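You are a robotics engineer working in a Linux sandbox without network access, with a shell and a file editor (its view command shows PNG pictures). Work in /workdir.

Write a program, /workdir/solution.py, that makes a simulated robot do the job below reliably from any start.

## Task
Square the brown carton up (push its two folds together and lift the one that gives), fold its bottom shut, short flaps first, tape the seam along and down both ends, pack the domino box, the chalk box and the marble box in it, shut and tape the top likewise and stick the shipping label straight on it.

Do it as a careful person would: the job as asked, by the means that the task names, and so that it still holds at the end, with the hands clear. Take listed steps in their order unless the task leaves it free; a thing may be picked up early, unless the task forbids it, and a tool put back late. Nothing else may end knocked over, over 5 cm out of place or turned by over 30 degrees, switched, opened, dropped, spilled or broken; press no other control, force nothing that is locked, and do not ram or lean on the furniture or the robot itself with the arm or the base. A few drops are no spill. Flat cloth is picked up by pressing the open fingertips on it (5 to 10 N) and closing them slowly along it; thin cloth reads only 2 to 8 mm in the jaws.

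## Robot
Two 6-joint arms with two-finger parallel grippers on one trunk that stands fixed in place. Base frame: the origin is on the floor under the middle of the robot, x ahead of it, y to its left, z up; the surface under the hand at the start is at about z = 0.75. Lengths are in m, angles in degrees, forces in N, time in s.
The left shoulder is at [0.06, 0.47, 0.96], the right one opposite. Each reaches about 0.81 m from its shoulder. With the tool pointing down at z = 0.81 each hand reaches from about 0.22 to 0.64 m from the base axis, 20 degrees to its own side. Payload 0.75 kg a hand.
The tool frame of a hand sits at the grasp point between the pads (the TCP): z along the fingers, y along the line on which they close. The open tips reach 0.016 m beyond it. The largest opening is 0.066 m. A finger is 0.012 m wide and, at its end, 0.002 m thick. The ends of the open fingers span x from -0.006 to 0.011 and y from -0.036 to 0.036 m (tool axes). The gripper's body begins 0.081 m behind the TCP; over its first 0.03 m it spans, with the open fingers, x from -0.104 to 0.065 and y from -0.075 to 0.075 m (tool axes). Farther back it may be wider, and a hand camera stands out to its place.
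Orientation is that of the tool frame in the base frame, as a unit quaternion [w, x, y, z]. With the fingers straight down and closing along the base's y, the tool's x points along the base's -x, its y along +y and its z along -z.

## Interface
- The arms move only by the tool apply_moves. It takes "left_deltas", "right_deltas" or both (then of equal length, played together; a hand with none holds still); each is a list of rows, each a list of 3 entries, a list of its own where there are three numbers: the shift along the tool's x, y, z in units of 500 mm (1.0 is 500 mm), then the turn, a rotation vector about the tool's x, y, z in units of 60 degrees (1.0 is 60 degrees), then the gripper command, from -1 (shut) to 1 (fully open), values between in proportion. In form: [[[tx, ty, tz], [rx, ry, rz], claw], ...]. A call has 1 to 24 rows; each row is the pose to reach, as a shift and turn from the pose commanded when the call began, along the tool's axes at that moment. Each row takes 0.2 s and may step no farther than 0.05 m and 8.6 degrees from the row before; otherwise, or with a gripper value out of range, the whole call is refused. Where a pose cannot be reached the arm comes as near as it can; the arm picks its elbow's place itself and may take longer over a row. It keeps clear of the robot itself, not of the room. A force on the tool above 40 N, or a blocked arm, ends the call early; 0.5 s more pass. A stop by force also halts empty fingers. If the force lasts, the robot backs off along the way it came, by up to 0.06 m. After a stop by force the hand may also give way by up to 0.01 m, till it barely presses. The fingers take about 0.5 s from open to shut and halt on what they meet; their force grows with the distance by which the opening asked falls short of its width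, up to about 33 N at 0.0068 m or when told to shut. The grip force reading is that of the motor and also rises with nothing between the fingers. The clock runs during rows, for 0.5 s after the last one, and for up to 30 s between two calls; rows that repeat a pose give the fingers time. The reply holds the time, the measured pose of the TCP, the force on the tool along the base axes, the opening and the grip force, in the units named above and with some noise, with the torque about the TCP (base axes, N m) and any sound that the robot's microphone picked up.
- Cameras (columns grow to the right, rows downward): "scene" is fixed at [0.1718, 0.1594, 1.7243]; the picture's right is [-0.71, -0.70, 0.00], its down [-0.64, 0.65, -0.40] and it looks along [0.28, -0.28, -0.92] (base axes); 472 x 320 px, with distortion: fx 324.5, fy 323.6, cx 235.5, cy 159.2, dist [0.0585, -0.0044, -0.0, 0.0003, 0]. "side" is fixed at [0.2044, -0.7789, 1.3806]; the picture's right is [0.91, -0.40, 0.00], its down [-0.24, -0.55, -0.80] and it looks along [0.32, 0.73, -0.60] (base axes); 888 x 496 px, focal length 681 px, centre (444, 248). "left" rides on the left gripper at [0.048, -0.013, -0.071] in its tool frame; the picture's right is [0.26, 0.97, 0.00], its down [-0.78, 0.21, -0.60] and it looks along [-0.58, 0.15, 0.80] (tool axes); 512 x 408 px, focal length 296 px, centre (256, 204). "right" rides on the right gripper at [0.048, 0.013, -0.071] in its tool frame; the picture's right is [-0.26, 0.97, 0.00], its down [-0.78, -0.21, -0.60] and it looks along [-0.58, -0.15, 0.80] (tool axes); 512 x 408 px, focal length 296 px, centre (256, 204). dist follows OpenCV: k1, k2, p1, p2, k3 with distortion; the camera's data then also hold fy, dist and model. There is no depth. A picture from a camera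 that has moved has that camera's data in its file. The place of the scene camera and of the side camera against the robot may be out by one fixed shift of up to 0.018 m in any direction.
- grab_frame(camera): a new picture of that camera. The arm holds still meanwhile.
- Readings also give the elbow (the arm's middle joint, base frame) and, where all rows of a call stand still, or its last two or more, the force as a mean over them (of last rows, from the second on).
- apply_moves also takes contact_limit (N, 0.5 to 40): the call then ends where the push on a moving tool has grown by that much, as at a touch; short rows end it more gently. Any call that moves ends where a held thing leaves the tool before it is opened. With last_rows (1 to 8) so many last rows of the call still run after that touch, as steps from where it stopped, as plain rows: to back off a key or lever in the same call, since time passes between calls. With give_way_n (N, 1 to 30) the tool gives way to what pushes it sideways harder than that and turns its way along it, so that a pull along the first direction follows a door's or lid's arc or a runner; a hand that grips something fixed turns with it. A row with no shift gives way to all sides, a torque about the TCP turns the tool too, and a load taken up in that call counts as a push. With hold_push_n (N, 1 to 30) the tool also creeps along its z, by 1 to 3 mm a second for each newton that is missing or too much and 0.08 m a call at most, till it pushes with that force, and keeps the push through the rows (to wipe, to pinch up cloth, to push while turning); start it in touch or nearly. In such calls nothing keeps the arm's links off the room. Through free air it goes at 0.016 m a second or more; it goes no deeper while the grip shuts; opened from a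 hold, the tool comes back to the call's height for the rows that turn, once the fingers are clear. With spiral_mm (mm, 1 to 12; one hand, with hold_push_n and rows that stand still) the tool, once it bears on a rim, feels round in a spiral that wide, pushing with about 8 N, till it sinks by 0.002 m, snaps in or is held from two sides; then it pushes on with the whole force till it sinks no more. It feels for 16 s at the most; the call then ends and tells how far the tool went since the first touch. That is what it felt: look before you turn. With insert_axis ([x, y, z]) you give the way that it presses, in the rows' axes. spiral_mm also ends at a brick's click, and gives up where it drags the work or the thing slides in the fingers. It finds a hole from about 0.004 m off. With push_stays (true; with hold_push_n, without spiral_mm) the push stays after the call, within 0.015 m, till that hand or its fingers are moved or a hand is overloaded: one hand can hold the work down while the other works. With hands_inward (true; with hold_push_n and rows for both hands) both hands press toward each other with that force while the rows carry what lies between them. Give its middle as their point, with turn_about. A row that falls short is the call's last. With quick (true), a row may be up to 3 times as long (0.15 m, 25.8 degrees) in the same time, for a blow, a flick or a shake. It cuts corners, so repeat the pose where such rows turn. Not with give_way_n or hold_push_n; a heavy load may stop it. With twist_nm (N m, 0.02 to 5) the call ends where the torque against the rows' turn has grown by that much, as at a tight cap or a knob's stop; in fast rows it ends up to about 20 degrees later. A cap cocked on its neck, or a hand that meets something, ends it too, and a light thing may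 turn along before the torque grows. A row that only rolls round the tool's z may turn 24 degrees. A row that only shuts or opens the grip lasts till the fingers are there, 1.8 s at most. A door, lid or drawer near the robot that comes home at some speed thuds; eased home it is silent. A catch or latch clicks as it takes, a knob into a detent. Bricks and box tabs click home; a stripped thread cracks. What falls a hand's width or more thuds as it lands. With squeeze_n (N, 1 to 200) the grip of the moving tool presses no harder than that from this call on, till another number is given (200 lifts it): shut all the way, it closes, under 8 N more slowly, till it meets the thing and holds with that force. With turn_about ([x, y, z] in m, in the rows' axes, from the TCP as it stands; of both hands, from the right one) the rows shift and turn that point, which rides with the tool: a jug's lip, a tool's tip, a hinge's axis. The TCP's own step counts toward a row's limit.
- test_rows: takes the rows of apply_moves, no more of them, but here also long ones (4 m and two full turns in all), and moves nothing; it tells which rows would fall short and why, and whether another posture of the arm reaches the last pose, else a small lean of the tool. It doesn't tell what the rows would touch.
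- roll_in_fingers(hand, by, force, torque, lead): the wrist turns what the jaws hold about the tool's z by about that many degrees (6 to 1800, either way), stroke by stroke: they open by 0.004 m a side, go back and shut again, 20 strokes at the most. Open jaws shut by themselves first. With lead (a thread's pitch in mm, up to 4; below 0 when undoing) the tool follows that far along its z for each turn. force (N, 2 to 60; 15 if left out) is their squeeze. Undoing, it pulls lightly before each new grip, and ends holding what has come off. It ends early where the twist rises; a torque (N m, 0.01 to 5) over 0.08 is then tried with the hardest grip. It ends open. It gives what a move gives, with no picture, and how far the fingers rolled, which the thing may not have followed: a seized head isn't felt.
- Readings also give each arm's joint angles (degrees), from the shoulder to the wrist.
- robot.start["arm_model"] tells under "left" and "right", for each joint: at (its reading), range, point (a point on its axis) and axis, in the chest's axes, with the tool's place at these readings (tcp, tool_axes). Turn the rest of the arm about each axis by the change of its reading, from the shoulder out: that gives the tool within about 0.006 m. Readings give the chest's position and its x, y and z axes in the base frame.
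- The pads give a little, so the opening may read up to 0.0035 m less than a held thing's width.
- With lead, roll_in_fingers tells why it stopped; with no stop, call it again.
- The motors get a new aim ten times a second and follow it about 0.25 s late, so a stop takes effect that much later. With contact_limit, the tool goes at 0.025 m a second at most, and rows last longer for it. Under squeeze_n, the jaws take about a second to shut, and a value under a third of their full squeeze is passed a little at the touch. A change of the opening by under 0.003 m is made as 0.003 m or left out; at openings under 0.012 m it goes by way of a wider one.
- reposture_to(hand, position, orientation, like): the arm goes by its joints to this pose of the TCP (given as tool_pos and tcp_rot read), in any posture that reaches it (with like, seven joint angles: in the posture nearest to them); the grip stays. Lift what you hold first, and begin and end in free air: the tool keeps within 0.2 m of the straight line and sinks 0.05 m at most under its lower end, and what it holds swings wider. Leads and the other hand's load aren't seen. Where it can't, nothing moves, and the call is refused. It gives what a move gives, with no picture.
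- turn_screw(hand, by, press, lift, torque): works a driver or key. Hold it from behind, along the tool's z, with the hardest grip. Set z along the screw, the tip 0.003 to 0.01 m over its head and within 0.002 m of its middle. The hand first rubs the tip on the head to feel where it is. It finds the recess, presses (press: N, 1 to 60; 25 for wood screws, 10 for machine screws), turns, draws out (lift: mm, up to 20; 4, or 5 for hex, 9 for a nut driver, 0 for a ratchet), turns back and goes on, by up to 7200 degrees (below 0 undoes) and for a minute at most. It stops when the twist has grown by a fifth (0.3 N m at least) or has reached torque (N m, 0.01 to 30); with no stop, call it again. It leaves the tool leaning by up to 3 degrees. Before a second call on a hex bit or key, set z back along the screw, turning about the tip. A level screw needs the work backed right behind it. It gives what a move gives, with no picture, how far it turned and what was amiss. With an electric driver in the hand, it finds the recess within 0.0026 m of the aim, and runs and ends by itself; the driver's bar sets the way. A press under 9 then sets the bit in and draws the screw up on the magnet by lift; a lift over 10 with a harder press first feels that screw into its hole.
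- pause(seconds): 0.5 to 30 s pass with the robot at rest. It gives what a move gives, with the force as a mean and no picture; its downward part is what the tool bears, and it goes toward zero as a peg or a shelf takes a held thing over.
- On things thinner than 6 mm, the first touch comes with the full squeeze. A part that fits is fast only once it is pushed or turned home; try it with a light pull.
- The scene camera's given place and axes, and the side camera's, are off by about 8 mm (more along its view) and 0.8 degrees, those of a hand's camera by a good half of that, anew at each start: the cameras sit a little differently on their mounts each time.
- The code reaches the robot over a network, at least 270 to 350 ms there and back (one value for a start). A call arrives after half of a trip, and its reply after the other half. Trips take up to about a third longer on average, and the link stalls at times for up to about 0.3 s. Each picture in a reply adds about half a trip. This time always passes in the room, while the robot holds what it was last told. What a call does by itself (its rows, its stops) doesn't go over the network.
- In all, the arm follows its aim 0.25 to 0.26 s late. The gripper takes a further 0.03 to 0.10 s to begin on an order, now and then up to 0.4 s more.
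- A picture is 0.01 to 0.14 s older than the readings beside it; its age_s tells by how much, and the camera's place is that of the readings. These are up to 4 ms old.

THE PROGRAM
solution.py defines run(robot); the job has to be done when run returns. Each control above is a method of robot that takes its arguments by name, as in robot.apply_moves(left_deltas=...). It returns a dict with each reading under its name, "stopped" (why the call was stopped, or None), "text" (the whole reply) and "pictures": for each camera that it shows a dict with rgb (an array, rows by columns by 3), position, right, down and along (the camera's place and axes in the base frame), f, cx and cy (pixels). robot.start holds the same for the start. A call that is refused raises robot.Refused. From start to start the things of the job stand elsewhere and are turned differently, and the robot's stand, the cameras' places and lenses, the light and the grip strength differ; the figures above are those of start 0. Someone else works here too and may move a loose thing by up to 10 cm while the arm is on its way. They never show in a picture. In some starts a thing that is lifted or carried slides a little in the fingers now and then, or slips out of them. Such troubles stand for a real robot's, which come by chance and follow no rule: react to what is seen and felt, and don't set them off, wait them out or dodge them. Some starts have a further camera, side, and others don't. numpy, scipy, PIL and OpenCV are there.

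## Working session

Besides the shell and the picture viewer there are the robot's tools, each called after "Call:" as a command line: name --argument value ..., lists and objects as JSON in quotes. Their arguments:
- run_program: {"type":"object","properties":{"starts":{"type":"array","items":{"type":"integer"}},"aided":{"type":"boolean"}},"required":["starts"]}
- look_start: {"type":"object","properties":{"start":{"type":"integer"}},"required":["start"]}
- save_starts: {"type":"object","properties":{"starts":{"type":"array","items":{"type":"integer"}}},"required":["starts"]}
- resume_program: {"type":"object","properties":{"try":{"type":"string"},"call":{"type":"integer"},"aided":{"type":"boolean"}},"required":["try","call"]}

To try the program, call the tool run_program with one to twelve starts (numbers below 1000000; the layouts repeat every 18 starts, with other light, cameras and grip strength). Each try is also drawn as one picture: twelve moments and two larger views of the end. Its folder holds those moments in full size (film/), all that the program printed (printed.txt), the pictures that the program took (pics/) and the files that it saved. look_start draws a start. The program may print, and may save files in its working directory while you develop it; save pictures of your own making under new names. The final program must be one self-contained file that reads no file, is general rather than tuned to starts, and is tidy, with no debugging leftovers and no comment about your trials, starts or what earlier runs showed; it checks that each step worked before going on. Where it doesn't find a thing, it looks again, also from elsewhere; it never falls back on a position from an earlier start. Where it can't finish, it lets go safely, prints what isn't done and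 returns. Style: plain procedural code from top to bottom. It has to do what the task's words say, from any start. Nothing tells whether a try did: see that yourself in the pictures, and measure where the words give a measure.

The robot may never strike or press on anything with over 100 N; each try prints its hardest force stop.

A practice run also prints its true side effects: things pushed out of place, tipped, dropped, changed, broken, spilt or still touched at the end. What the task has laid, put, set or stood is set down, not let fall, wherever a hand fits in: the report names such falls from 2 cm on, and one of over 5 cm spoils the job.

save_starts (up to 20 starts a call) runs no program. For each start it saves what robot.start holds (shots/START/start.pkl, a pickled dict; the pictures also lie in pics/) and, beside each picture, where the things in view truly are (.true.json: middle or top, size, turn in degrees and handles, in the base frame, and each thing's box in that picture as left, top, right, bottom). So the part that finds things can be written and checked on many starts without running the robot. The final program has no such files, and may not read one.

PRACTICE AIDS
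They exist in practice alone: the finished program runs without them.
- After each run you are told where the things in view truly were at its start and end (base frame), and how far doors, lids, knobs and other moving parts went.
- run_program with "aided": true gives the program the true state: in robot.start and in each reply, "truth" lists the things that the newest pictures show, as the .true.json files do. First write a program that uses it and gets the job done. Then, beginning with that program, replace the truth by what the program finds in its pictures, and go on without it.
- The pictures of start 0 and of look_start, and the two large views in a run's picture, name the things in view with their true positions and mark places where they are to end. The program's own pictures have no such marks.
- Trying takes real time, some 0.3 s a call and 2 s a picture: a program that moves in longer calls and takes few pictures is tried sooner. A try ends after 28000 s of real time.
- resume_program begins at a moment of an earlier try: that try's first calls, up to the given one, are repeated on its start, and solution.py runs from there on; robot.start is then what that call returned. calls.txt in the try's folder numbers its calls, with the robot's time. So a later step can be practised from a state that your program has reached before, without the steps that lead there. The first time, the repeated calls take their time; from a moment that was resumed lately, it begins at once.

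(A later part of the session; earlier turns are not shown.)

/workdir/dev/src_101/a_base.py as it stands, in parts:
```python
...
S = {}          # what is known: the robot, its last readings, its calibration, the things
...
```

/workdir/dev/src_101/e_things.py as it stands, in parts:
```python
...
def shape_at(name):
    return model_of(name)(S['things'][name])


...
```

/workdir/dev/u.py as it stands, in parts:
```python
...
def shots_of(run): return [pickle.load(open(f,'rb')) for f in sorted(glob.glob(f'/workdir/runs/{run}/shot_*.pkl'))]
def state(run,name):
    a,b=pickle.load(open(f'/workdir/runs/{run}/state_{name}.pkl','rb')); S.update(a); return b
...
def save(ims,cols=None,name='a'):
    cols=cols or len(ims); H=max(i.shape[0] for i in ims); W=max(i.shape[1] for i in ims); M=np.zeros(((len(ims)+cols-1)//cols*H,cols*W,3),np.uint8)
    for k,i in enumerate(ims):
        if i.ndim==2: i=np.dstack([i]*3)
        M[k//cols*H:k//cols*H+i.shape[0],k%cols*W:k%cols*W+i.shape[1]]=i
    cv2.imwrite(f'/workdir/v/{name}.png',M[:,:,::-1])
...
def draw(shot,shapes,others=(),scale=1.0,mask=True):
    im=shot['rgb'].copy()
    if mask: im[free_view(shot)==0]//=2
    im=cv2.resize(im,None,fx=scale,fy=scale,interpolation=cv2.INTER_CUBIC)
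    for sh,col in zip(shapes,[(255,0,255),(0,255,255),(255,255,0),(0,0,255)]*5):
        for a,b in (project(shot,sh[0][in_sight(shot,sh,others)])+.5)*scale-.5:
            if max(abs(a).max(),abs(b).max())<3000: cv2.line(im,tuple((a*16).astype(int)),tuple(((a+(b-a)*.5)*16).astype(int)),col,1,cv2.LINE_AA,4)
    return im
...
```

```bash
cd /workdir; cat src/j_tape.py; cat dev/dbg.py dev/full.py dev/whole_tail.py
```

```text
# ---------------------------------------------------------------- taping

GRIP = np.array([-0.083, -0.0255, 0.022])       # where the lying gun is gripped
NOSE = np.array([0.104, -0.067, 0])             # the corner on which it is tipped up
GUN_MIDDLE = np.array([-0.01, -0.017, 0.029])
GUN_WAY = np.array([(-10, -12, 115, 90, 55, 130), (-5, -12, 115, 90, 20, 90), (0, -12, 90, 45, 16, 45), (0, -12, 74, 0, 16, 0),
                    (0, -12, 106, 0, -16, 0), (0, -12, 95, -85, -40, 88.0)])        # turns the wrist over, the gun on edge
GUN_LEAN = 8        # the hand leans on the handle so that its camera sees the handle's end
ROLL_FACE = np.array([0.0015, 0.003, 0.052])
GUN_EDGES = np.concatenate([        # what that camera sees of the held gun: the roll, the handle, its foot and the plate
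    ring_edges(ROLL_FACE, 0.0556, 16, 165, 230), ring_edges(ROLL_FACE, 0.0392, 8, 165, 230),
    ring_edges((0.0017, 0.0029, 0.048), 0.0382, 7, 165, 225),
    line_edges((-0.0604, -0.0147, 0.0185), (-0.063, -0.0126, 0.0368), (-0.0692, -0.0138, 0.0407), (-0.1095, -0.0149, 0.0422), piece=0.005),
    line_edges((-0.1095, -0.0149, 0.0422), (-0.186, -0.0146, 0.042), piece=0.01),
    line_edges((-0.095, -0.0352, 0.03), (-0.178, -0.0353, 0.031), piece=0.01),
    line_edges((-0.191, -0.018, 0.0422), (-0.191, -0.033, 0.0418), piece=0.004),
    line_edges((-0.0575, -0.0138, 0.013), (-0.0575, -0.035, 0.013), piece=0.005),
    line_edges((-0.035, -0.0419, 0.0045), (-0.076, -0.0378, 0.0043), piece=0.005)])
END, TOP = LONG + CARD + 0.012, HIGH + 0.014       # the roller's middle on an end wall and on the top


def gun_axes(tilt, t):
    """The axes of the upright gun whose nose points down and by `tilt` toward t, the way that it tapes."""
    return axes_zx(np.cross(Z, t), t * sind(tilt) - Z * cosd(tilt))


def gun_in_hand(x):
    """The gun's place in the right hand when its handle is shifted by x[:3] and turned by x[3:] in the jaws."""
    R = turn(x[3:]) @ np.diag([1.0, -1, -1])
    return x[:3] - R @ GRIP, R


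def hold_gun(x):
    """Note how the gun sits in the right hand."""
    p, R = gun_in_hand(x)
    S['right'].update(seat=x, held=(p, R), point=p + R @ ROLLER, load=p + SHAPES['gun'][0][::3, 0] @ R.T)


def see_gun():
    """See how far the hanging gun has slid and swung in the jaws since it was last seen."""
    def model(x, edges=GUN_EDGES):
        at, axes = gun_in_hand(x)
        return moved((edges, []), p + R @ at, R @ axes)

    def off_colour(x):
        radii = np.repeat((0.046, 0.053, 0.059, 0.066), 16)
        pixels = project(shot, model(x, ROLL_FACE + radii[:, None] * ([heading(a) for a in range(165, 229, 4)] * 4))[0])
        return np.abs(sample(amber, pixels)[:, 0] - (radii < 0.0556)) @ sample(free_view(shot), pixels)[:, 0]

    check(gap('right') > 0.015, 'the gun has slipped out of the hand')
    shot = dict(still_picture('right'), masks=[])
    p, R = shot['tool']
    amber = coloured(shot, WOOD) * (cv2.cvtColor(shot['rgb'], cv2.COLOR_RGB2HSV)[..., 1] > 100)
    fits = [refine([shot], model, S['right']['seat'] + (slide, 0, deep, -1.5, -swung, 0), (0.0004, 0.0001, 0.0003, 0.2, 0.3, 0.15),
                   blurs=(4, 2.5, 1.6, 1)) for slide, deep, swung in product((-0.003, 0.003, 0.009), (-0.003, 0.001), (-1, 2, 5, 8))]
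    x = max(fits, key=lambda fit: fit[2] - 1.5 * off_colour(fit[0]))[0]
    hold_gun(np.array([x[0] + 0.002, 0, x[2] + 0.002, 0, x[4], 0]))
    S['right']['shut'] = gap('right')


def with_gun(spot, point, axes):
    """The right hand's pose that brings a spot of the gun to a point."""
    p, R = S['right']['held']
    return (*placed(point, axes @ R.T, p + R @ spot), -1.0)


def tipping(x, roll, swing):
    """The right hand's poses from the gun lying at x to the gun in the air. It is too heavy to be lifted level."""
    flat, t = about_z(x[YAW]), heading(x[YAW] + 180 - swing)
    first, last, nose = flat @ turn(X * roll), gun_axes(-62, t), x[:3] + flat @ NOSE
    poses = [with_gun(GRIP, x[:3] + flat @ GRIP, first)]
    for _, axes in between((nose, first), (nose, last), 16):
        poses.append(with_gun(NOSE, nose + Z * 0.01 * np.sqrt(1 - axes[2, 2] ** 2), axes))
    return poses + between(poses[-1], with_gun(NOSE, nose + Z * 0.15, gun_axes(-72, t)), 6)


def take_gun():
    """Pick the gun up and bring it over the table's far side. Gives where it lay and how it was taken."""
    def poses_of(option):
        poses = tipping(S['things']['gun'], *option)
        return [backed(poses[0], 0.1, 0.05)] + poses[::2]

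    gripped = np.r_[np.zeros(4), GUN_LEAN, 0]
    options = [(abs(roll) / 20 + abs(swing - 30) / 60, (roll, swing)) for roll in (0, 6, 11) for swing in (0, 15, 30, 45, 60)]
    lay = []
    for _ in range(4):
        S['right']['held'] = gun_in_hand(gripped)
        option = reach_for('gun', 'right', lambda: options, poses_of)
        move(right=poses_of(option)[0])
        x = S['things'].pop('gun')
        poses = tipping(x, *option)
        lay.append((x, option))
        move(right=(*poses[0][:2], claw(0.05)), step=0.02, hold=1)
        set_grip('right', -1, hold=4, squeeze_n=200)
        hold_gun(gripped)
        S['right']['squeeze'] = max(S['read']['right_grasp_force'], 15)
        if 0.015 < gap('right') < 0.028 and carry('right', poses[1:17]):
            S['right']['weight'] = Z * 4.5, S['right']['held'][1] @ (GUN_MIDDLE - GRIP)
            if carry('right', poses[17:]):
                way = [S['right']['aim'], *(GUN_WAY if S['right']['aim'][4] > 0 else GUN_WAY[-1:])]
                swing_joints('right', way[1:])
                return (*lay[0], way)
        empty('right')
        set_grip('right', claw(0.05))
        move(right=backed(aim('right'), 0.08, 0.05))
        S['things']['gun'] = x
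        find('gun')
    raise Failed('the gun cannot be picked up')


def put_gun_back(x, option, way):
    swing_joints('right', way[::-1])
    poses = tipping(x, *option)[::-1]
    follow(right=poses[:7])
    empty('right')
    follow(right=poses[7:], hold=1)
    set_grip('right', claw(0.05), hold=3)
    S['things']['gun'] = x
    move(right=backed(poses[-1], 0.1, 0.05))


def rolling(near, up, tilt, push=0 * Z):
    """The right hand's pose with the gun's roller at this place from the carton's middle.

    A push across the gun prises the jaws apart and swings it to the left, and a trailing gun hangs to the right;
    the hand makes up for all that."""
    middle, t, w = seam()
    roller, (lift, bearing) = middle + t * near + w * (S['aside'] + 0.004 * (tilt < 0)) + Z * up, S['right']['weight']
    p, R, grip = with_gun(ROLLER, roller, gun_axes(tilt, t))
    strain = (np.cross(roller - p, push) + np.cross(R @ bearing, lift)) @ w / S['right']['squeeze']
    twist = np.sign(strain) * np.interp(abs(strain), (0.02, 0.028, 0.035, 0.058), (0, 3, 8, 25))
    return p - w * 0.0003 * max(twist, 0), turn(w * twist) @ R, grip, push


def roll_to(near, up, tilt, push, step):
    """Roll to a place. The jaws' opening tells how far the gun has twisted in them; if that keeps the roller off, roll on."""
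    middle, t, w = seam()
    target, way = rolling(near, up, tilt, push), unit(np.cross(w, push))
    for _ in range(3):
        move(right=target, step=step, hold=1)
        p, R = pose('right')
        twist = 3500 * (gap('right') - S['right']['shut']) * np.sign(push @ (t - Z / 2))
        miss = (middle + t * near + Z * up - p - turn(-w * twist) @ R @ S['right']['point']) @ way
        if abs(miss) < 0.017:
            return
        target = (target[0] + way * np.clip(0.7 * miss, -0.03, 0.03), *target[1:])


def roll_tape(first, last, push):
    """Roll between two places with a growing push, and again harder till tape is heard to come off. Gives the last push."""
    for harder in (1, 1.22, 1.45):
        roll_to(*first, push * harder, 0.004)
        S['heard'] = ''
        roll_to(*last, push * harder * 1.16, 0.006)
        if 'rip' in S['heard'].rpartition('snap')[2]:
            return push * harder * 1.16
    return None


def end_push():
    """The roller's push on the far end: enough for the tape to take, and little enough for the jaws."""
    return seam()[1] * np.clip(0.19 * S['right']['squeeze'], 4, 4.8)


def start_tape():
    """Roll the tape up the far end and lead it over the corner. It takes only on the seam's line; False if it does not."""
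    swing_joints('right', [inverse('right', *rolling(-END - 0.025, 0.13, 10)[:2], near=GUN_WAY[-1])])
    for _ in range(2):
        see_gun()
        move(right=rolling(-END - 0.014, -0.006, 14), step=0.02, hold=1)
        push = roll_tape((-END, -0.006, 14), (-END, 0.034, 14), end_push())
        if push is not None:
            move(right=rolling(-END, TOP - 0.014, 14, push * 1.04), step=0.006)
            move(right=rolling(-END - 0.004, TOP + 0.022, 14), step=0.008, hold=1)
            see_gun()
            move(right=rolling(-END, TOP + 0.024, 8), step=0.008)
            move(right=rolling(-END + 0.032, TOP + 0.016, -10), step=0.012)
            move(right=rolling(-END + 0.032, TOP, -10, -Z * 7.5), step=0.004, hold=1)
            longer = pose('right')[0][2] - aim('right')[0][2]
            hold_gun(S['right']['seat'] + np.eye(6)[0] * longer * (longer > 0.007))
            return True
        move(right=rolling(-END - 0.02, TOP, 14), step=0.006)
    return False


def cut_tape():
    """Lead the tape round the near corner, roll down that end and tip the gun till its blade cuts."""
    roll_to(END, TOP, -40, S['right']['push'], 0.005)
    move(right=rolling(END + 0.008, TOP + 0.004, -43), step=0.008)
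    move(right=rolling(END + 0.018, TOP, -54), step=0.012)
    move(right=rolling(END + 0.014, TOP - 0.036, -54), step=0.008, hold=1)
    push = roll_tape((END, TOP - 0.035, -54), (END, -0.008, -54), -end_push())
    S['heard'] = ''
    for tilt in (-48, -42, -36, -30, -24):
        if push is not None and 'snap' not in S['heard']:
            move(right=rolling(END, -0.008, tilt, push * 0.9), step=0.008, hold=1)
    move(right=rolling(END + 0.04, 0, -30), step=0.008, hold=1)
    move(right=rolling(END + 0.02, 0.12, -25))


def lay_tape():
    """Roll the tape up the far end, along the seam and down the near end. The left hand lets go once the tape holds."""
    _, t, w = seam()
    if not start_tape() or roll_tape((-END + 0.032, TOP, -10), (-0.025, TOP, -18), -Z * 7.5) is None:
        return shift('right', Z * 0.1)
    lift_off('left', Z * 0.05 + w * 0.06 + t * 0.02)
    try:
        press('left', [pressing(0, 0.06, R) for R in from_left((9, 20, 32, -5), (49, 57))])
    except Failed:
        shift('right', Z * 0.1)
    else:
        roll_tape((-0.025, TOP, -18), (END - 0.028, TOP, -35), -Z * 7.5)
        cut_tape()
    lift_off('left', Z * 0.1 + w * 0.1)
    park('left')


def tape_shown(shots, points, normal):
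    """How much deeper the colour is at points of the seam's line, on both its sides, than on the card beside them."""
    spots = points[:, None, None] + np.outer((-0.052, -0.044, -0.007, 0.007, 0.044, 0.052), seam()[2])[:, None]
    best = np.full(len(points), -np.inf)
    for shot in shots:
        level, pixels = np.log(cv2.blur(shot['rgb'], (3, 3)).astype(np.float32) + 10), project(shot, spots[:, :, 0])
        depth = sample(level[..., 0] - level[..., 2], pixels)[..., 0]
        seen = sample(free_view(shot), pixels).min((1, 2)) * (unit(shot['p'] - points.mean(0)) @ normal > 0.25)
        best = np.maximum(best, np.where(seen > 0, depth[:, 2:4].min(1) - np.median(depth[:, [0, 1, 4, 5]], 1), -np.inf))
    return best


def taped():
    """Whether the tape lies on all of the seam and down both ends."""
    shots = see_carton()
    middle, t, w = seam()
    shown = []
    for hand, out in (('left', t), ('right', -t)):
        points = middle + out * (LONG + CARD) + np.outer((0.022, 0.03, 0.038), Z)
        shots.append(look(hand, np.vstack([points - w * 0.06, points + w * 0.06]), 0.25, 50, out))
        shown.append(tape_shown(shots, points, out))
    shown.append(tape_shown(shots, middle + Z * (HIGH + 0.002) + np.outer(np.linspace(-0.1, 0.1, 21), t), Z))
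    return (np.concatenate(shown) > 0.12).all()


def tape_seam():
    """Tape the seam of the flaps that the left hand holds down, and again where the tape does not show all along."""
    for S['aside'] in (0, 0, -0.005, 0.005):
        if not S['left']['push'].any():
            hold_seam()
        see_carton(['right'])
        taken = take_gun()
        try:
            lay_tape()
        finally:
            put_gun_back(*taken)
        if not S['left']['push'].any() and taped():
            return
    raise Failed('the tape does not lie along all of the seam')


def close_end():
    """Fold the carton's upper end shut and tape it."""
    fold_short_flaps()
    fold_long_flaps()
    tape_seam()


# ---- dev only
import pickle, os, time, traceback
np.set_printoptions(precision=4, suppress=True, linewidth=170)
DBG={'n':0,'T':{},'now':{},'quiet':False}
START=int(os.getcwd().split('start')[-1]) if 'start' in os.getcwd() else -1
def A(*v): return np.array(v,float)
_call=call; _picture=picture
def call(name,**kw):
    r=_call(name,**kw); DBG['n']+=1
    if r.get('truth'):
        DBG['now']={t['name']:t for t in r['truth']}; DBG['T'].update(DBG['now'])
    if 'time' in r:
        extra=[l for l in r['text'].split('\n') if not l.startswith(('time','left_','right_','chest','left joints','right joints','stops so far'))]
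        if extra and not DBG['quiet']: print('   >>',DBG['n'],[e[:150] for e in extra])
        with open('trace.txt','a') as f:
            where='>'.join(x.name for x in traceback.extract_stack()[:-1] if x.filename.endswith('solution.py') and x.name not in('run','stages','move','swing_joints','play','follow','<module>','call'))
            if extra: f.write('      >> %s %s\n'%([e[:200] for e in extra],[np.round(joints(h)).astype(int).tolist() for h in HANDS]))
            f.write('%d t=%.0f %s %s | %s\n'%(DBG['n'],r['time'],where,' '.join('%s %s e%s F%s g%.1f'%(h[0].upper(),np.round(pose(h)[0]*1000).astype(int),np.round((pose(h)[0]-aim(h)[0])*1000).astype(int),np.round(r[h+'_wrist_force']).astype(int),gap(h)*1000) for h in HANDS if h+'_deltas' in kw),ctext()+gtext()))
    return r
def picture(hand):
    s=_picture(hand); s['n']=DBG['n']; pickle.dump(dict(s,truth=DBG.get('now'),things=dict(S['things'])),open('shot_%03d.pkl'%DBG['n'],'wb')); return s
def mark(name):
    open('marks.txt','a').write('%s %d t %.0f cpu %.0f\n'%(name,DBG['n'],S['read']['time'],time.process_time())); pickle.dump(({k:v for k,v in S.items() if k!='robot'},DBG),open(f'state_{name}.pkl','wb'))
def resume(robot,run,name):
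    a,b=pickle.load(open(f'/workdir/runs/{run}/state_{name}.pkl','rb')); S.update(heard=''); S.update(a); DBG.update(b); S['robot']=robot; patch_view()
def ctruth(T=None):
    """front wall centre, axes (u,v,w), theta, flaps from whatever truth parts are listed"""
    T=T or DBG['now']; P={n[13:]:t for n,t in T.items() if n.startswith('brown carton ') and 'pivot' in t}
    w=[P[n]['now'] for n in('left wall','right wall') if n in P]+[180-P[n]['now'] for n in('back wall',) if n in P]
    t=w[0] if w else DBG.get('theta',90); DBG['theta']=t
    e=A(-cosd(t),0,sind(t)); n=A(sind(t),0,cosd(t)); a=A(.11,0,.0015); b=A(-.11,0,.0015); U,V=X,Y
    M={'left wall':(a+.15*e,-V),'right wall':(b,-V),'back wall':(b+.15*e,-V)}
    for end,s in(('bottom',-1),('top',1)):
        M[f'front {end} flap']=(s*.0505*V,-s*U); M[f'back {end} flap']=(b+.15*e+A(.11,0,.00175)+s*.0505*V,s*U)
        M[f'left {end} flap']=(a+.075*e+n*.00175+s*.047*V,-s*e); M[f'right {end} flap']=(b+.075*e-n*.00175+s*.047*V,s*e)
    ks=[k for k in P if k in M]
    if len(ks)<2: return None
    F=A(1,-1,1); m=np.array([M[k][0]*F for k in ks]); d=np.array([P[k]['pivot'] for k in ks])
    H=(d-d.mean(0)).T@(m-m.mean(0))+0.01*sum(np.outer(P[k]['axis'],M[k][1]*F) for k in ks)
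    Uu,_,Vt=np.linalg.svd(H); R=Uu@np.diag([1,1,np.linalg.det(Uu@Vt)])@Vt
    return d.mean(0)-R@m.mean(0),R*F,t,{''.join(x[0] if x not in('back','bottom') else x[:2] for x in k.split()[:2]):P[k]['now'] for k in ks if 'flap' in k}
def ctext(T=None):
    c=ctruth(T)
    if c is None: return ''
    O,R,t,f=c; mid=O+R@A(-.075*cosd(t),0,.075*sind(t)+.0015)
    return 'C%s y%.1f up%s th%.0f %s'%(np.round(mid*1000).astype(int),wrap(yaw_of(R[:,0] if abs(R[2,0])<.7 else R[:,2]),180),np.round(np.degrees(np.arcsin(R[2]))).astype(int),t,' '.join('%s=%.0f'%kv for kv in sorted(f.items()) if abs(kv[1])>2))
def side():
    if "side" in DBG.get("cams",()): call("grab_frame",camera="side")
def scene(): call('grab_frame',camera='scene')
def gtruth():
    g=DBG['now'].get('red tape gun')
    if not g: return None
    p,R=pose('right'); d=unit(np.array(g['centre'])-g['handles'][0]); z=unit(R[:,2]-d*(d@R[:,2])); a=turn(z*10.3)@d; b=np.cross(-z,a)
    return np.array(g['centre'])+a*.037+b*.009+z*.029,np.column_stack([a,b,-z])
def gtext():
    g=gtruth()
    if 'gun' in S['things'] or g is None or 'carton' not in S['things']: return ''
    p,R=pose('right'); r=g[0]+g[1]@ROLLER; m,t,w=seam(); c=ctruth()
    if c: m=c[0]+c[1]@A(-.075*cosd(c[2]),0,.075*sind(c[2])+.0015)
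    return ' G piv%.0f inp%.0f tool%s carton%s'%(np.degrees(np.arcsin(g[1][:,0]@R[:,2])),np.degrees(np.arcsin(g[1][:,0]@R[:,1])),np.round(R.T@(r-p)*1000).astype(int),np.round(A(t,w,Z)@(r-m)*1000).astype(int))
def rep(tag):
    print(tag,DBG['n'],np.round(S['things']['carton'][:3]*1000),np.round(S['things']['carton'][3:11]),ctext()); mark(tag)
def rep(tag):
    print(tag,DBG['n'],np.round(S['things']['carton'][:3]*1000),np.round(S['things']['carton'][3:11]),ctext()); mark(tag)
def guarded(f):
    try: f()
    except Failed as e: print('FAILED',e,[(x.name,x.lineno) for x in traceback.extract_tb(e.__traceback__)][1:]); mark('failed')

def patch_view():
    for h in HANDS:
        if 'view' not in S[h]:
            s=situated(dict(rgb=np.zeros((408,512,3),np.uint8),f=296.0,c=A(255.5,203.5),hand=h,q=PARKED[h],other=PARKED[h],gap=.066))
            S[h]['view']=dict(f=s['f'],c=s['c'],free=free_view(dict(s,masks=s['masks'][:2])))

def logged(name,text=lambda r,*a:''):
    f=globals()[name]
    def g(*a,**k):
        r=f(*a,**k)
        try: t=text(r,*a)
        except Exception as e: t=repr(e)
        if t is not None: open('log.txt','a').write('%d %s %s\n'%(DBG['n'],name,t))
        return r
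    globals()[name]=g
def cstate(*a): return '%s %s %s'%(np.round(S['things']['carton'][:3]*1000).astype(int),np.round(S['things']['carton'][3:11]).astype(int),ctext())
def marked(name):
    def t(*a):
        k=DBG.setdefault('count',{}); k[name]=k.get(name,0)+1
        if 'DRY' not in globals(): mark('%s%d'%(name,k[name]))
        return cstate()
    logged(name,t)
def lab(*a):
    l=DBG['now'].get('shipping label'); m,t,w=seam(); c=ctruth()
    if c: m=c[0]+c[1]@A(-.075*cosd(c[2]),0,.075*sind(c[2])+.0015)
    return l and (np.round(A(t,w,Z)@(l['centre']-m)*1000),l['yaw'],l['tilt'],l['foot_top_z'],ctext()[:30])
for n in 'survey square_up stand_on_flaps fold_short_flaps fold_long_flaps take_gun put_gun_back close_end turn_over pack stand_carton'.split(): marked(n)
logged('see_gun',lambda *a:'%s piv %.1f %s'%(np.round(S['right']['point']*1000,1),np.degrees(np.arcsin(S['right']['held'][1][2,0])),gtext()))
logged('start_tape',lambda r:'%s %s'%(r,gtext())); logged('tape_shown',lambda r,*a:np.round(r*100).astype(int).tolist() if np.isfinite(r).all() else np.round(r,2))
logged('taped',lambda r:r); logged('open_carton',cstate); logged('folds_give',lambda r,x,plan,most:(r,plan[1],most)); logged('overbend',cstate); logged('see_label',lambda r,*a:(r,lab()))
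logged('still_there',lambda r,*a:None if r else a[0]); logged('set_box',lambda r,*a:a[:2])
def stages(first=0):
    for name,step in STEPS[first:]:
        globals()[step.__name__]()
    for h in HANDS: park(h)
    print('DONE')
logged('drag_clear',lambda r,n:(S['things'][n],DBG['now'].get(n,{}).get('centre')))
logged('slide_flat',lambda r,g:'%s %s'%(np.round(g[:4],3),cstate()))
logged('roll_tape',lambda r,a,b,p:'%s %s %s %s'%(np.round(A(*b[:2])*1000),r is not None and round(norm(r),1),S['heard'],gtext()))
def _wrap(step):
    def g():
        try: globals()[step.__name__]()
        except Exception as e:
            print('FAILED',repr(e),[(x.name,x.lineno) for x in traceback.extract_tb(e.__traceback__) if x.name!='g'],DBG['n']); mark('failed'); raise
    return g
STEPS=[(n,_wrap(s)) for n,s in STEPS]
DBG['quiet']=True
```

```bash
cd /workdir; cat src/k_pack.py src/l_label.py; cat dev/u.py
```

```text
# ---------------------------------------------------------------- packing

STOWED = {          # how far toward the carton's near end each box goes, on to which height, and how the hand may lean
    'domino box': (0.032, 0.007, (0, 8)), 'chalk box': (0.035, 0.041, (0, 8)), 'marble box': (-0.0735, 0.007, (22, 27, 32))}


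def pack_spot():
    """The carton's place for packing: far to the right, which leaves table that both hands reach."""
    x = upright(True)
    side = x[:3] + np.outer((-0.06, 0, 0.06), X) - Y * (WIDE + 0.01)
    x[1] -= max([far for far in np.arange(0, 0.101, 0.01) if bare_round(side - Y * far).min() > 0.012] or [0])
    x[YAW] = 0
    return x


def flare_flaps():
    """Bend both long flaps outward at once, so that a hand gets down between them."""
    def flaring(hand, angle, option):
        k = LEFT if hand == 'left' else RIGHT
        return on_edge(k, angle, 0.055, *option, (outward(k) * 2 - Z * 4) * ramp(angle, 5, -22))

    chosen = {hand: approach(hand, list(product((20, 35, 5), (48, 56, 64))), lambda option: [
        shifted(flaring(hand, 8, option), Z * 0.045), flaring(hand, 0, option), flaring(hand, -62, option)]) for hand in HANDS}

    def poses_at(angle, up=0.0):
        return {hand: shifted(flaring(hand, angle, chosen[hand]), Z * up) if up else flaring(hand, angle, chosen[hand]) for hand in HANDS}

    move(**poses_at(8, 0.005), step=0.012)
    sweep(poses_at, 5, -62, 4, hold=1)
    sweep(lambda angle: poses_at(angle, 0.002), -62, -25, 6)
    move(**poses_at(-25, 0.05))
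    note_flaps(left=-28, right=-28)
    see_carton(flaps=(LEFT, RIGHT))


def grasps(name, leans):
    """Ways to hold a box by its sides: the tool's pose in the box's axes, which may be turned to look alike."""
    return [(*placed(Z * (ITEMS[name][2] - 0.014), axes_zx(X * sind(lean) - Z * cosd(lean), X * sense), (0.002, 0, TIP)), more)
            for lean, sense, more in product(leans, (-1, 1), range(0, 360, TOPS[name][4]))]


def holding(place, grasp, grip=-1.0, up=0.0):
    """A hand's pose on a box at this place."""
    return place[:3] + about_z(place[YAW]) @ grasp[0] + Z * up, about_z(place[YAW]) @ grasp[1], grip


def box_poses(name, x, grasp, way):
    """A hand's poses from over a box at x down to it, and with it through the places of a way."""
    x, grip = x + [0, 0, 0, grasp[2]], claw(ITEMS[name][1])
    lifted, over = holding(x, grasp, grip, way[0][2] - x[2]), holding(way[0], grasp, grip)
    return [holding(x, grasp, 1.0, 0.07), holding(x, grasp, 1.0), lifted, *between(lifted, over, 3)] + [
        holding(place, grasp, grip) for place in way[1:]]


def stowing(name):
    """The places of a box on its way down into the carton."""
    (near, floor, _), (middle, t, _) = STOWED[name], seam()
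    return [np.r_[(middle + t * near * part)[:2], middle[2] - HIGH - 0.002 + up, yaw_of(-t)]
            for part, up in ((0.6, 0.195), (0.6, 0.08), (1, 0.07), (1, floor - 0.001))]


def stowing_cost(name, x):
    """What speaks against the right hand packing a box that lies at x."""
    boxes = room(name)
    return min(rate('right', box_poses(name, x, grasp, stowing(name))[:4], boxes)[0] for grasp in grasps(name, STOWED[name][2][:1]))


def drag_clear(name):
    """Pull a box out from where no hand can grip it, with the pad of one finger on its top."""
    def poses_of(option):
        (quarter, far, lean, slant, sense), x, size = option, S['things'][name], ITEMS[name]
        out = heading(x[YAW] + 90 * quarter)
        p, R = placed(x[:3] + Z * size[2] + out * (size[quarter % 2] / 2 - 0.013),
                      turn(out * slant) @ axes_zy(-out * sind(lean) - Z * cosd(lean), out * sense), (0.0025, -0.015 * sense, TIP))
        return [(p + Z * 0.05, R, claw(0.03)), (p, R, claw(0.03), -Z * 4), (p + out * far, R, claw(0.03), -Z * 4)]

    def options():
        x = S['things'][name]
        for quarter, far in product(range(4), (0.03, 0.055, 0.08)):
            points = points_of(name) + heading(x[YAW] + 90 * quarter) * far
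            if points[:, 0].mean() > S['things']['stand'][0] - TABLE_BEFORE_STAND + 0.02:
                cost = 8 * ramp(clearance((points, 0), room(name, 'table')), 0.11, 0) + 10 * far
                yield from ((cost + abs(how[1]) / 30, (quarter, far, *how)) for how in product((15, 25, 35), (0, 18, -18), (1, -1)))

    hand = min(HANDS, key=lambda hand: min(cost + rate(hand, poses_of(option), room(name))[0] for cost, option in options()))
    _, on, away = poses_of(reach_for(name, hand, options, poses_of))
    set_on(hand, on)
    move(**{hand: away}, step=0.005, hold=1)
    lift_off(hand)
    S['things'][name] = S['things'][name] + np.r_[away[0] - on[0], 0]
    find(name)


def pick_box(hand, name, leans, ways):
    """Grip a box and take it to the beginning of the best of some (cost, way) pairs. Gives grasp and way if it is held."""
    def poses_of(option):
        return box_poses(name, S['things'][name], *option)

    options = [(cost + lean / 200, (grasp, way)) for (cost, way), lean in product(ways, leans) for grasp in grasps(name, [lean])]
    before = S['things'][name]
    try:
        option = reach_for(name, hand, lambda: options, poses_of)
    except Failed:
        return drag_clear(name) if S['things'][name] is before else None
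    above, at, lifted, *_ = poses_of(option)
    move(**{hand: shifted(at, Z * 0.03)})
    move(**{hand: at}, step=0.01, hold=1)
    if pose(hand)[0][2] < at[0][2] + 0.006:
        set_grip(hand, -1, hold=6, squeeze_n=12)
    if not -0.005 < gap(hand) - ITEMS[name][1] < 0.004:
        set_grip(hand, 1.0)
        move(**{hand: above})
        return None
    over = holding(option[1][0], option[0])
    poses = between(aim(hand), (*lifted[:2], -1.0), rows_needed(at, lifted, 0.02))
    if carry(hand, poses + between(poses[-1], over, rows_needed(lifted, over, 0.025))):
        S['things'][name] = option[1][0]
        S[hand]['load'] = (points_of(name) - over[0]) @ over[1]
        return option
    find(name)
    return None


def set_box(hand, name, grasp, way):
    """Lower a held box along a way, let go of it and come back."""
    move(**{hand: holding(way[0], grasp)}, step=0.02)
    for place in way[1:]:
        move(**{hand: holding(place, grasp)}, step=0.008 + 0.1 * (place[2] - way[-1][2]), hold=1)
    set_grip(hand, claw(ITEMS[name][1] + 0.011), hold=3)
    empty(hand)
    S['things'][name] = way[-1]
    for place in way[-2::-1]:
        move(**{hand: holding(place, grasp, claw(ITEMS[name][1] + 0.011))}, step=0.02)


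def hand_over(name):
    """Set a box down with the left hand on bare table where the right one can take it."""
    boxes, places = room(name, 'table'), []
    for x, y, yaw in product(np.arange(0.24, 0.49, 0.015), np.arange(-0.12, 0.09, 0.01), range(-90, 90, 15)):
        place = np.array([x, y, S['table'] - 0.001, yaw])
        points = model_of(name)(place)[0][:, 0]
        if bare_round(points).min() > 0.01 and clearance((points, 0), boxes) > 0.025:
            places.append(place)
    places = np.random.default_rng(0).permutation(places)[:200]
    ways = [(stowing_cost(name, place), [place + [0, 0, LABEL[2] + 0.04, 0], place]) for place in places]
    option = pick_box('left', name, (0, 14, 28), [way for way in ways if way[0] < 2][:50])
    if option:
        set_box('left', name, *option)


def stow(name):
    """Set a box into the carton with the right hand, and see where it has come to lie."""
    option = pick_box('right', name, STOWED[name][2], [(0, stowing(name))])
    if option:
        before = S['things']['carton']
        see_carton(['left'])
        if norm(S['things']['carton'][:2] - before[:2]) < 0.008:
            S['things']['carton'] = before
        set_box('right', name, option[0], stowing(name))
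        still_there('carton', ['right'])
        still_there(name, ['right'])


def in_carton(name):
    middle, t, w = seam()
    off = S['things'][name][:3] - middle
    return abs(off @ t) < LONG and abs(off @ w) < WIDE and off[2] < 0


def pack():
    for name in ITEMS:
        for _ in range(9):
            if in_carton(name):
                break
            if stowing_cost(name, S['things'][name]) < 3:
                stow(name)
            else:
                hand_over(name)
        check(in_carton(name), f'the {name} is not in the carton')
    for name in ITEMS:
        del S['things'][name]


# ---------------------------------------------------------------- the label

HELD = 0.014        # how much of the label's end is between the fingers
LABEL_LEFT = 0.031      # how far to the left of the seam the label's middle goes


def on_label(point, way, pitch, sense, grip=-1.0):
    """The left hand with one finger over the other and its tips at a point. It points along a way and down by `pitch`."""
    return (*placed(point, axes_zy(way * cosd(pitch) - Z * sind(pitch), Z * sense), (0.002, 0, TIP)), grip)


def peeling(option):
    """The left hand's poses on to the label's free end, and away with it."""
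    x, (pitch, sense, swing) = S['things']['label'], option
    way = heading(x[YAW])
    end = x[:3] + Z * LABEL[2] - way * (LABEL[0] - HELD)
    return [on_label(end + way * on + Z * up, heading(x[YAW] + swing), pitch, sense, claw(width)) for on, up, width in (
        (-0.035, 0.04, 0.035), (-0.027, 0.002, 0.035), (0, -0.003, 0.035), (-0.02, 0.035, 0), (-0.03, 0.08, 0), (-0.02, 0.12, 0))]


def laying(up, sense, slid=(0, 0, 0), back=0.0, grip=-1.0):
    """The left hand's pose with the label's held end this high over the carton and its free end at its place."""
    middle, t, w = seam()
    near = np.sqrt((2 * LABEL[0] - HELD) ** 2 - min(up, 0.045) ** 2) - LABEL[0] + back + slid[0]
    point = middle + t * near + w * (LABEL_LEFT - slid[1]) + Z * (HIGH + 0.002 + up)
    return on_label(point, about_z(-slid[2]) @ -t, np.interp(up, (0.012, 0.045), (26, 12)), sense, grip)


def dabbing(near):
    """Poses of the right hand with its open tips on the label."""
    w = seam()[2]
    return [(*pressing(near, LABEL_LEFT, axes_zy(leaning(lean, 0), w * sense), 0.05)[:3], -Z * 7)
            for lean in (-12, 0, -24) for sense in (1, -1)]


def see_label(shot, tip, yaw, droop):
    """How far the label that reaches from a point toward a heading has slid along and across, and swung. None if it is not there."""
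    def model(x):
        way, side = heading(yaw + x[2]), heading(yaw + x[2] + 90)
        spine = np.cumsum([0 * Z] + [(way * cosd(a) - Z * sind(a)) * LABEL[0] / 4 for a in np.linspace(x[3], x[4], 8)], 0)
        spine = tip + unit(spine[1]) * (x[0] - HELD) + side * x[1] + spine
        return line_edges(*(spine + side * LABEL[1]), *(spine - side * LABEL[1])[::-1], spine[0] + side * LABEL[1]), []

    shot = dict(shot, free=free_view(dict(shot, masks=shot['masks'][:2])))
    fits = [refine([shot], model, (0, across, swung, 13 * droop, 35 * droop), (0.001, 0.001, 0.7, droop, 2 * droop), blurs=(4, 2.5, 1.6, 1))
            for across, swung in product((0, -0.012, 0.012), (0, -12, 12, -25, 25))]
    x, strength, _ = max(fits, key=lambda fit: fit[2])
    rim = model(x)[0].mean(1)
    white = sample(coloured(shot, None), project(shot, 0.8 * rim + 0.2 * rim.mean(0))).mean()
    return x[:3] if strength > 1.5 and white > 0.4 else None


def take_label():
    """Peel the label off its feeder and hold it over the carton. Gives which finger is uppermost and how the label sits."""
    def hovering(sense):
        return [laying(up, sense) for up in (0.1, 0.045, 0.012)]

    def options():
        costs = {sense: rate('left', hovering(sense), room('carton'))[0] for sense in (1, -1)}
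        return [(abs(pitch - 22) / 20 + costs[sense] + abs(swing) / 15, (pitch, sense, swing))
                for pitch, sense, swing in product((22, 30, 38, 45, 52), costs, (0, 10, -10))]

    option = reach_for('label', 'left', options, peeling)
    poses = peeling(option)
    move(left=poses[1], hold=1)
    move(left=poses[2], step=0.008, hold=1)
    set_grip('left', -1, hold=4, squeeze_n=200)
    for target, step in zip(poses[3:], (0.005, 0.008, 0.02)):
        move(left=target, step=step)
    for tries in range(3):
        S['left']['load'] = outline([-0.038, -0.04, 0], [0.038, 0.04, 0.115])
        approach('left', [option[1]], hovering)
        S['left']['load'] = np.array([Z * TIP])
        middle, t, w = seam()
        shot = look('right', middle + Z * 0.12 + w * LABEL_LEFT + np.outer((-0.06, 0, 0.06), t), 0.3, 45, -w)
        if tries == 2 or still_there('carton', ['right']):
            p, R = pose('left')
            return option[1], see_label(shot, p + R @ (0.002, 0, TIP), yaw_of(R[:, 2]), 1)


def lay_label(sense, slid):
    """Lay the label's free end on the carton, pin it there, let go of the other end and press it all down."""
    for up in (0.07, 0.045, 0.03, 0.02):
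        move(left=laying(up, sense, slid), step=0.005, hold=1)
    press('right', dabbing(-0.04))
    move(left=laying(0.02, sense, slid, 0, claw(0.014)), hold=3)
    move(left=laying(0.018, sense, slid, 0.03, claw(0.014)), step=0.004, hold=1)
    move(left=laying(0.06, sense, slid, 0.06, claw(0.014)))
    empty('left')
    park('left')
    for near in (-0.015, 0.015, 0.04):
        target = pressing(near, LABEL_LEFT, aim('right')[1], 0.05)
        move(right=shifted(aim('right'), Z * 0.025), step=0.01)
        move(right=shifted(target, Z * 0.025))
        set_on('right', (*target[:3], -Z * 7))
    lift_off('right')


def stick_label():
    for _ in range(4):
        sense, slid = take_label()
        if slid is not None:
            break
        empty('left')
        find('label')
    check(slid is not None, 'the label does not come off its feeder')
    lay_label(sense, slid)
    see_carton()
    middle, t, w = seam()
    place = middle + Z * (HIGH + 0.002) + w * LABEL_LEFT
    shot = look('right', place + np.outer((-0.06, 0, 0.06), t), 0.26, 10)
    slid = see_label(shot, place + t * (LABEL[0] - HELD), yaw_of(-t), 0)
    check(slid is not None and abs(slid[2]) < 6, 'the label does not lie straight on the carton')
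import os,sys
for f in sorted(os.listdir('/workdir/src')):
    if f.endswith('.py') and f[0]!='z': exec(open('/workdir/src/'+f).read())
import pickle,glob
np.set_printoptions(precision=4, suppress=True, linewidth=170)
def A(*v): return np.array(v,float)
def shots_of(run): return [pickle.load(open(f,'rb')) for f in sorted(glob.glob(f'/workdir/runs/{run}/shot_*.pkl'))]
def state(run,name):
    a,b=pickle.load(open(f'/workdir/runs/{run}/state_{name}.pkl','rb')); S.update(a); return b
def rect(s,O,a,b,na,nb,res):
    i,j=np.meshgrid(np.arange(na),np.arange(nb)); m=project(s,O+i[...,None]*res*a+j[...,None]*res*b).astype(np.float32)
    return cv2.remap(s['rgb'],m[...,0],m[...,1],cv2.INTER_CUBIC)
def save(ims,cols=None,name='a'):
    cols=cols or len(ims); H=max(i.shape[0] for i in ims); W=max(i.shape[1] for i in ims); M=np.zeros(((len(ims)+cols-1)//cols*H,cols*W,3),np.uint8)
    for k,i in enumerate(ims):
        if i.ndim==2: i=np.dstack([i]*3)
        M[k//cols*H:k//cols*H+i.shape[0],k%cols*W:k%cols*W+i.shape[1]]=i
    cv2.imwrite(f'/workdir/v/{name}.png',M[:,:,::-1])
import json
def layout(k):
    T={}
    for f in sorted(glob.glob(f'/workdir/shots/{k}/pics/*.true.json')):
        for t in json.load(open(f))['things']: T.setdefault(t['name'],t)
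    return T
def draw(shot,shapes,others=(),scale=1.0,mask=True):
    im=shot['rgb'].copy()
    if mask: im[free_view(shot)==0]//=2
    im=cv2.resize(im,None,fx=scale,fy=scale,interpolation=cv2.INTER_CUBIC)
    for sh,col in zip(shapes,[(255,0,255),(0,255,255),(255,255,0),(0,0,255)]*5):
        for a,b in (project(shot,sh[0][in_sight(shot,sh,others)])+.5)*scale-.5:
            if max(abs(a).max(),abs(b).max())<3000: cv2.line(im,tuple((a*16).astype(int)),tuple(((a+(b-a)*.5)*16).astype(int)),col,1,cv2.LINE_AA,4)
    return im
def finger_masks(s):
    p,R=s['tool']; f=FINGER+[0,s['gap']/2,0]; return [p+f@R.T,p+(f*[1,-1,1])@R.T]
```

```bash
cd /workdir; cat dev/tr.sh dev/sm.sh dev/q2.py; bash dev/tr.sh 101_start49 38 80 230; cat runs/101_start49/printed.txt | head -20
```

```text
#!/bin/bash
# tr.sh run from [to] : trace lines
awk -v a=$2 -v b=${3:-9999} '/^ +>>/{m=$0;next} $1>=a&&$1<=b&&$0!~/still_picture/{if(m)print m; print} {m=""}' /workdir/runs/$1/trace.txt | sed 's/\[ */[/g; s/  */ /g; s/[a-z_]*>\([a-z_]*>[a-z_]*\)/\1/g' | cut -c1-${4:-210}
#!/bin/bash
# sm.sh NNN : one summary per start
for r in /workdir/runs/$1_start*; do echo "== $(basename $r) $(tail -1 $r/printed.txt | cut -c1-60)"
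grep -E 'roll_tape|taped|open_carton|overbend|folds_give|still_there|drag|slide_flat|see_label' $r/log.txt | python -c "
import sys,re
o=[]
for l in sys.stdin:
    w=l.split(); n=w[1]
    if n=='roll_tape':
        m=re.search(r'inp(-?\d+).*carton\[([^]]*)\]',l); o.append(('!' if 'False' in l else '')+('(%s|%s)'%(','.join(m.group(2).split()),m.group(1)) if m else '?'))
    elif n in('open_carton','overbend','slide_flat'):
        m=re.search(r' th(\d+)',l); o.append(n[:4]+(m.group(1) if m else ''))
    elif n=='folds_give': o.append('pop' if 'True' in l else 'NOPOP')
    elif n=='taped': o.append('OK;' if 'True' in l else 'UNTAPED;')
    elif n=='see_label': o.append('label'+re.sub(r' +','',l[l.rfind('array(')+6:l.find('C[')])[:32])
    else: o.append(w[0]+':'+' '.join(w[1:3]))
print(' '.join(o))"
done
exec(open('/workdir/dev/u.py').read())
sh=shots_of(sys.argv[1]); print([(s['n'],s['hand']) for s in sh])
save([s['rgb'] for s in sh[-4:]],2)
39 t=73 g>square_upg>open_cartong>slide_flatcome_to_folds>travel L [365 -26 839] e[0 2 -2] F[-6 9 1] g0.0 | C[420 -219 756] y-75.5 up[0 0 90] th2 
40 t=76 g>square_upg>open_cartong>slide_flatcome_to_folds>travel R [473 -412 841] e[-1 1 0] F[-7 -1 2] g30.0 | C[420 -218 756] y-75.5 up[0 0 90] th2 
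45 t=82 g>square_upg>open_cartong>slide_flat>come_to_folds L [359 -31 780] e[0 1 -2] F[0 1 2] g0.0 R [470 -416 786] e[2 0 2] F[2 1 2] g30.0 | C[420 -218 756] y-75.5 up[0 0 90] th2 
46 t=84 g>square_upg>open_cartong>slide_flat>come_to_folds L [358 -31 771] e[-1 0 1] F[-4 7 12] g0.0 R [469 -416 772] e[1 0 1] F[0 0 3] g30.0 | C[420 -218 756] y-75.5 up[0 0 90] th2 
47 t=86 g>square_upg>open_cartong>slide_flat L [358 -31 771] e[-1 0 1] F[-8 14 14] g0.0 R [463 -401 775] e[0 -4 0] F[8 -2 -4] g30.0 | C[418 -214 758] y-75.2 up[0 0 90] th2 
48 t=88 g>square_upg>open_cartong>slide_flat L [358 -31 772] e[-1 0 1] F[-3 7 17] g0.0 R [462 -401 778] e[-1 -4 -1] F[6 -11 -4] g30.0 | C[418 -214 759] y-75.4 up[-1 0 89] th2 
 > ['stopped in row 11 (left hand): the force on the tool passed its limit at 40 N (the readings are from after the stop); the commanded pose is now the measured one'] [[61, 56, 56, -10, 59, -18], [13, 25, 115, -12, 41, 103]]
49 t=91 g>square_upg>open_cartong>slide_flat>sweep L [372 -36 772] e[-20 5 2] F[5 -7 3] g0.0 R [428 -416 780] e[33 5 1] F[-5 -1 1] g30.0 | C[407 -226 756] y-82.5 up[0 0 90] th2 
50 t=92 g>square_upg>open_cartong>slide_flatsweep>sync>reposture | C[407 -226 756] y-82.5 up[0 0 90] th2 
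51 t=93 g>square_upg>open_cartong>slide_flatsweep>sync>reposture | C[407 -226 756] y-82.5 up[0 0 90] th2 
52 t=95 g>square_upg>open_cartong>slide_flat>leave_folds L [372 -34 777] e[0 -1 4] F[6 -11 -3] g0.0 R [429 -420 781] e[0 -1 -1] F[0 1 -5] g30.0 | C[407 -226 756] y-82.5 up[0 0 90] th2 
53 t=96 g>square_upg>open_cartong>slide_flat>leave_folds L [373 -22 781] e[1 1 3] F[7 -10 -3] g0.0 R [429 -430 787] e[0 -1 1] F[4 1 -4] g30.0 | C[407 -226 756] y-82.5 up[0 0 90] th2 
54 t=98 g>square_upg>open_cartong>slide_flat>leave_folds L [372 -16 841] e[0 -1 3] F[5 -10 -1] g0.0 R [428 -437 847] e[-1 0 0] F[-2 0 -4] g30.0 | C[407 -226 756] y-82.5 up[0 0 90] th2 
55 t=100 g>square_upg>open_cartoncome_to_folds>travel L [396 -32 839] e[1 0 0] F[-8 10 0] g0.0 | C[407 -226 756] y-82.5 up[0 0 90] th2 
56 t=101 g>square_upg>open_cartoncome_to_folds>travel R [398 -435 843] e[3 -1 1] F[6 2 -2] g30.0 | C[407 -226 756] y-82.5 up[0 0 90] th2 
61 t=111 g>square_upg>open_cartoncome_to_folds>gstill_there>see_cartonlook>travel L [396 -55 1027] e[0 1 1] F[7 -7 0] g66.0 | C[407 -226 756] y-82.5 up[0 0 90] th2 
64 t=117 g>square_upg>open_cartoncome_to_folds>gstill_there>see_cartonlook>travel R [314 -387 1017] e[1 -1 -1] F[5 -1 1] g66.0 | C[407 -226 756] y-82.5 up[0 0 90] th2 
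 > ["right hand out of reach, approached as far as the arm can: row 21 (row 21: the arm would meet the robot's body; short by 0.004 m and 7.0 degrees)"] [[46, 28, 75, 60, 44, 88], [30, -19, 145, -2, 71, -31]]
67 t=124 g>square_upg>open_cartoncome_to_folds>gstill_there>see_cartonlook>travel R [186 -406 895] e[-3 -164 -42] F[4 2 0] g66.0 | C[407 -226 756] y-82.5 up[0 0 90] th2 
68 t=125 g>square_upg>open_cartoncome_to_folds>gstill_there>see_cartonlook>travelsync>reposture | C[407 -226 756] y-82.5 up[0 0 90] th2 
 > ["right hand out of reach, approached as far as the arm can: row 1 (row 1: the arm would meet the robot's body; short by 0.004 m and 7.0 degrees)"] [[46, 29, 75, 60, 44, 88], [30, -19, 145, -3, 71, -31]]
69 t=127 g>square_upg>open_cartoncome_to_folds>gstill_there>see_cartonlook>travel R [186 -406 895] e[-3 -165 -42] F[5 2 -1] g66.0 | C[407 -226 756] y-82.5 up[0 0 90] th2 
70 t=128 g>square_upg>open_cartoncome_to_folds>gstill_there>see_cartonlook>travelsync>reposture | C[407 -226 756] y-82.5 up[0 0 90] th2 
 > ["right hand out of reach, approached as far as the arm can: row 1 (row 1: the arm would meet the robot's body; short by 0.004 m and 8.0 degrees)"] [[46, 29, 75, 60, 44, 88], [30, -19, 145, -2, 71, -31]]
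71 t=130 g>square_upg>open_cartoncome_to_folds>gstill_there>see_cartonlook>travel R [185 -406 895] e[-4 -164 -42] F[4 2 -2] g66.0 | C[407 -226 756] y-82.5 up[0 0 90] th2 
72 t=131 g>square_upg>open_cartoncome_to_folds>gstill_there>see_cartonlook>travelsync>reposture | C[407 -226 756] y-82.5 up[0 0 90] th2 
73 t=135 park>travel L [278 368 1006] e[0 -1 0] F[4 -2 1] g66.0 | C[407 -226 756] y-82.5 up[0 0 90] th2 
74 t=138 let_go>lift_off R [185 -406 956] e[0 0 1] F[0 0 -4] g66.0 | C[407 -226 756] y-82.5 up[0 0 90] th2 
75 t=140 park>travel R [277 -368 1009] e[-1 0 3] F[-5 -1 -3] g66.0 | C[407 -226 756] y-82.5 up[0 0 90] th2 
FAILED Failed('the right arm is held up on its way') [('square_up', 1407), ('open_carton', 1348), ('come_to_folds', 1258), ('still_there', 1164), ('see_carton', 1138), ('look', 1052), ('travel', 712)] 72
Not done: squaring the carton up; shutting and taping the bottom; packing the boxes; shutting and taping the top; sticking the label on. Reason: the right arm is held up on its way.
```

```bash
cd /workdir; cat > dev/q30.py <<'E'
exec(open('/workdir/dev/u.py').read())
run=sys.argv[1]; ns=list(map(int,sys.argv[3:])); name=sys.argv[2]
state(run,'survey1'); ims=[]
for s in shots_of(run):
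    if s['n'] in ns:
        S['things']=s['things']; ims.append(draw(s,[shape_at(name)] if name in S['things'] else []))
        print(s['n'],s['hand'],np.round(s['p'],3),np.round(S['things'].get(name,0),3))
save(ims,min(3,len(ims)) if len(ims)!=4 else 2)
E
ls runs/101_start49/shot* | tail -8; python dev/q30.py 101_start49 carton 42 44 58 60 63 66; cat runs/101_start49/log.txt
```

```text
runs/101_start49/shot_037.pkl
runs/101_start49/shot_038.pkl
runs/101_start49/shot_042.pkl
runs/101_start49/shot_044.pkl
runs/101_start49/shot_058.pkl
runs/101_start49/shot_060.pkl
runs/101_start49/shot_063.pkl
runs/101_start49/shot_066.pkl
42 left [0.331 0.013 0.899] [  0.42   -0.215   0.758 105.249   0.     90.      2.      0.      0.      0.      0.      0.      0.      0.      0.   ]
44 right [ 0.472 -0.351  0.905] [  0.42   -0.215   0.758 105.249   0.     90.      2.      0.      0.      0.      0.      0.      0.      0.      0.   ]
58 left [0.386 0.027 0.894] [ 0.395 -0.229  0.758 90.     0.    90.     2.     0.     0.     0.     0.     0.     0.     0.     0.   ]
60 right [ 0.41  -0.376  0.905] [ 0.395 -0.229  0.758 90.     0.    90.     2.     0.     0.     0.     0.     0.     0.     0.     0.   ]
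63 left [ 0.396 -0.017  1.099] [ 0.395 -0.229  0.758 90.     0.    90.     2.     0.     0.     0.     0.     0.     0.     0.     0.   ]
66 right [ 0.291 -0.416  1.097] [ 0.395 -0.229  0.758 90.     0.    90.     2.     0.     0.     0.     0.     0.     0.     0.     0.   ]
38 survey [ 420 -215  758] [105   0  90   2   0   0   0   0] C[ 420 -218  756] y-75.5 up[ 0  0 90] th2 
54 slide_flat [ 0.395 -0.235  0.758 90.   ] [ 395 -229  758] [90  0 90  2  0  0  0  0] C[ 407 -226  756] y-82.5 up[ 0  0 90] th2 
```

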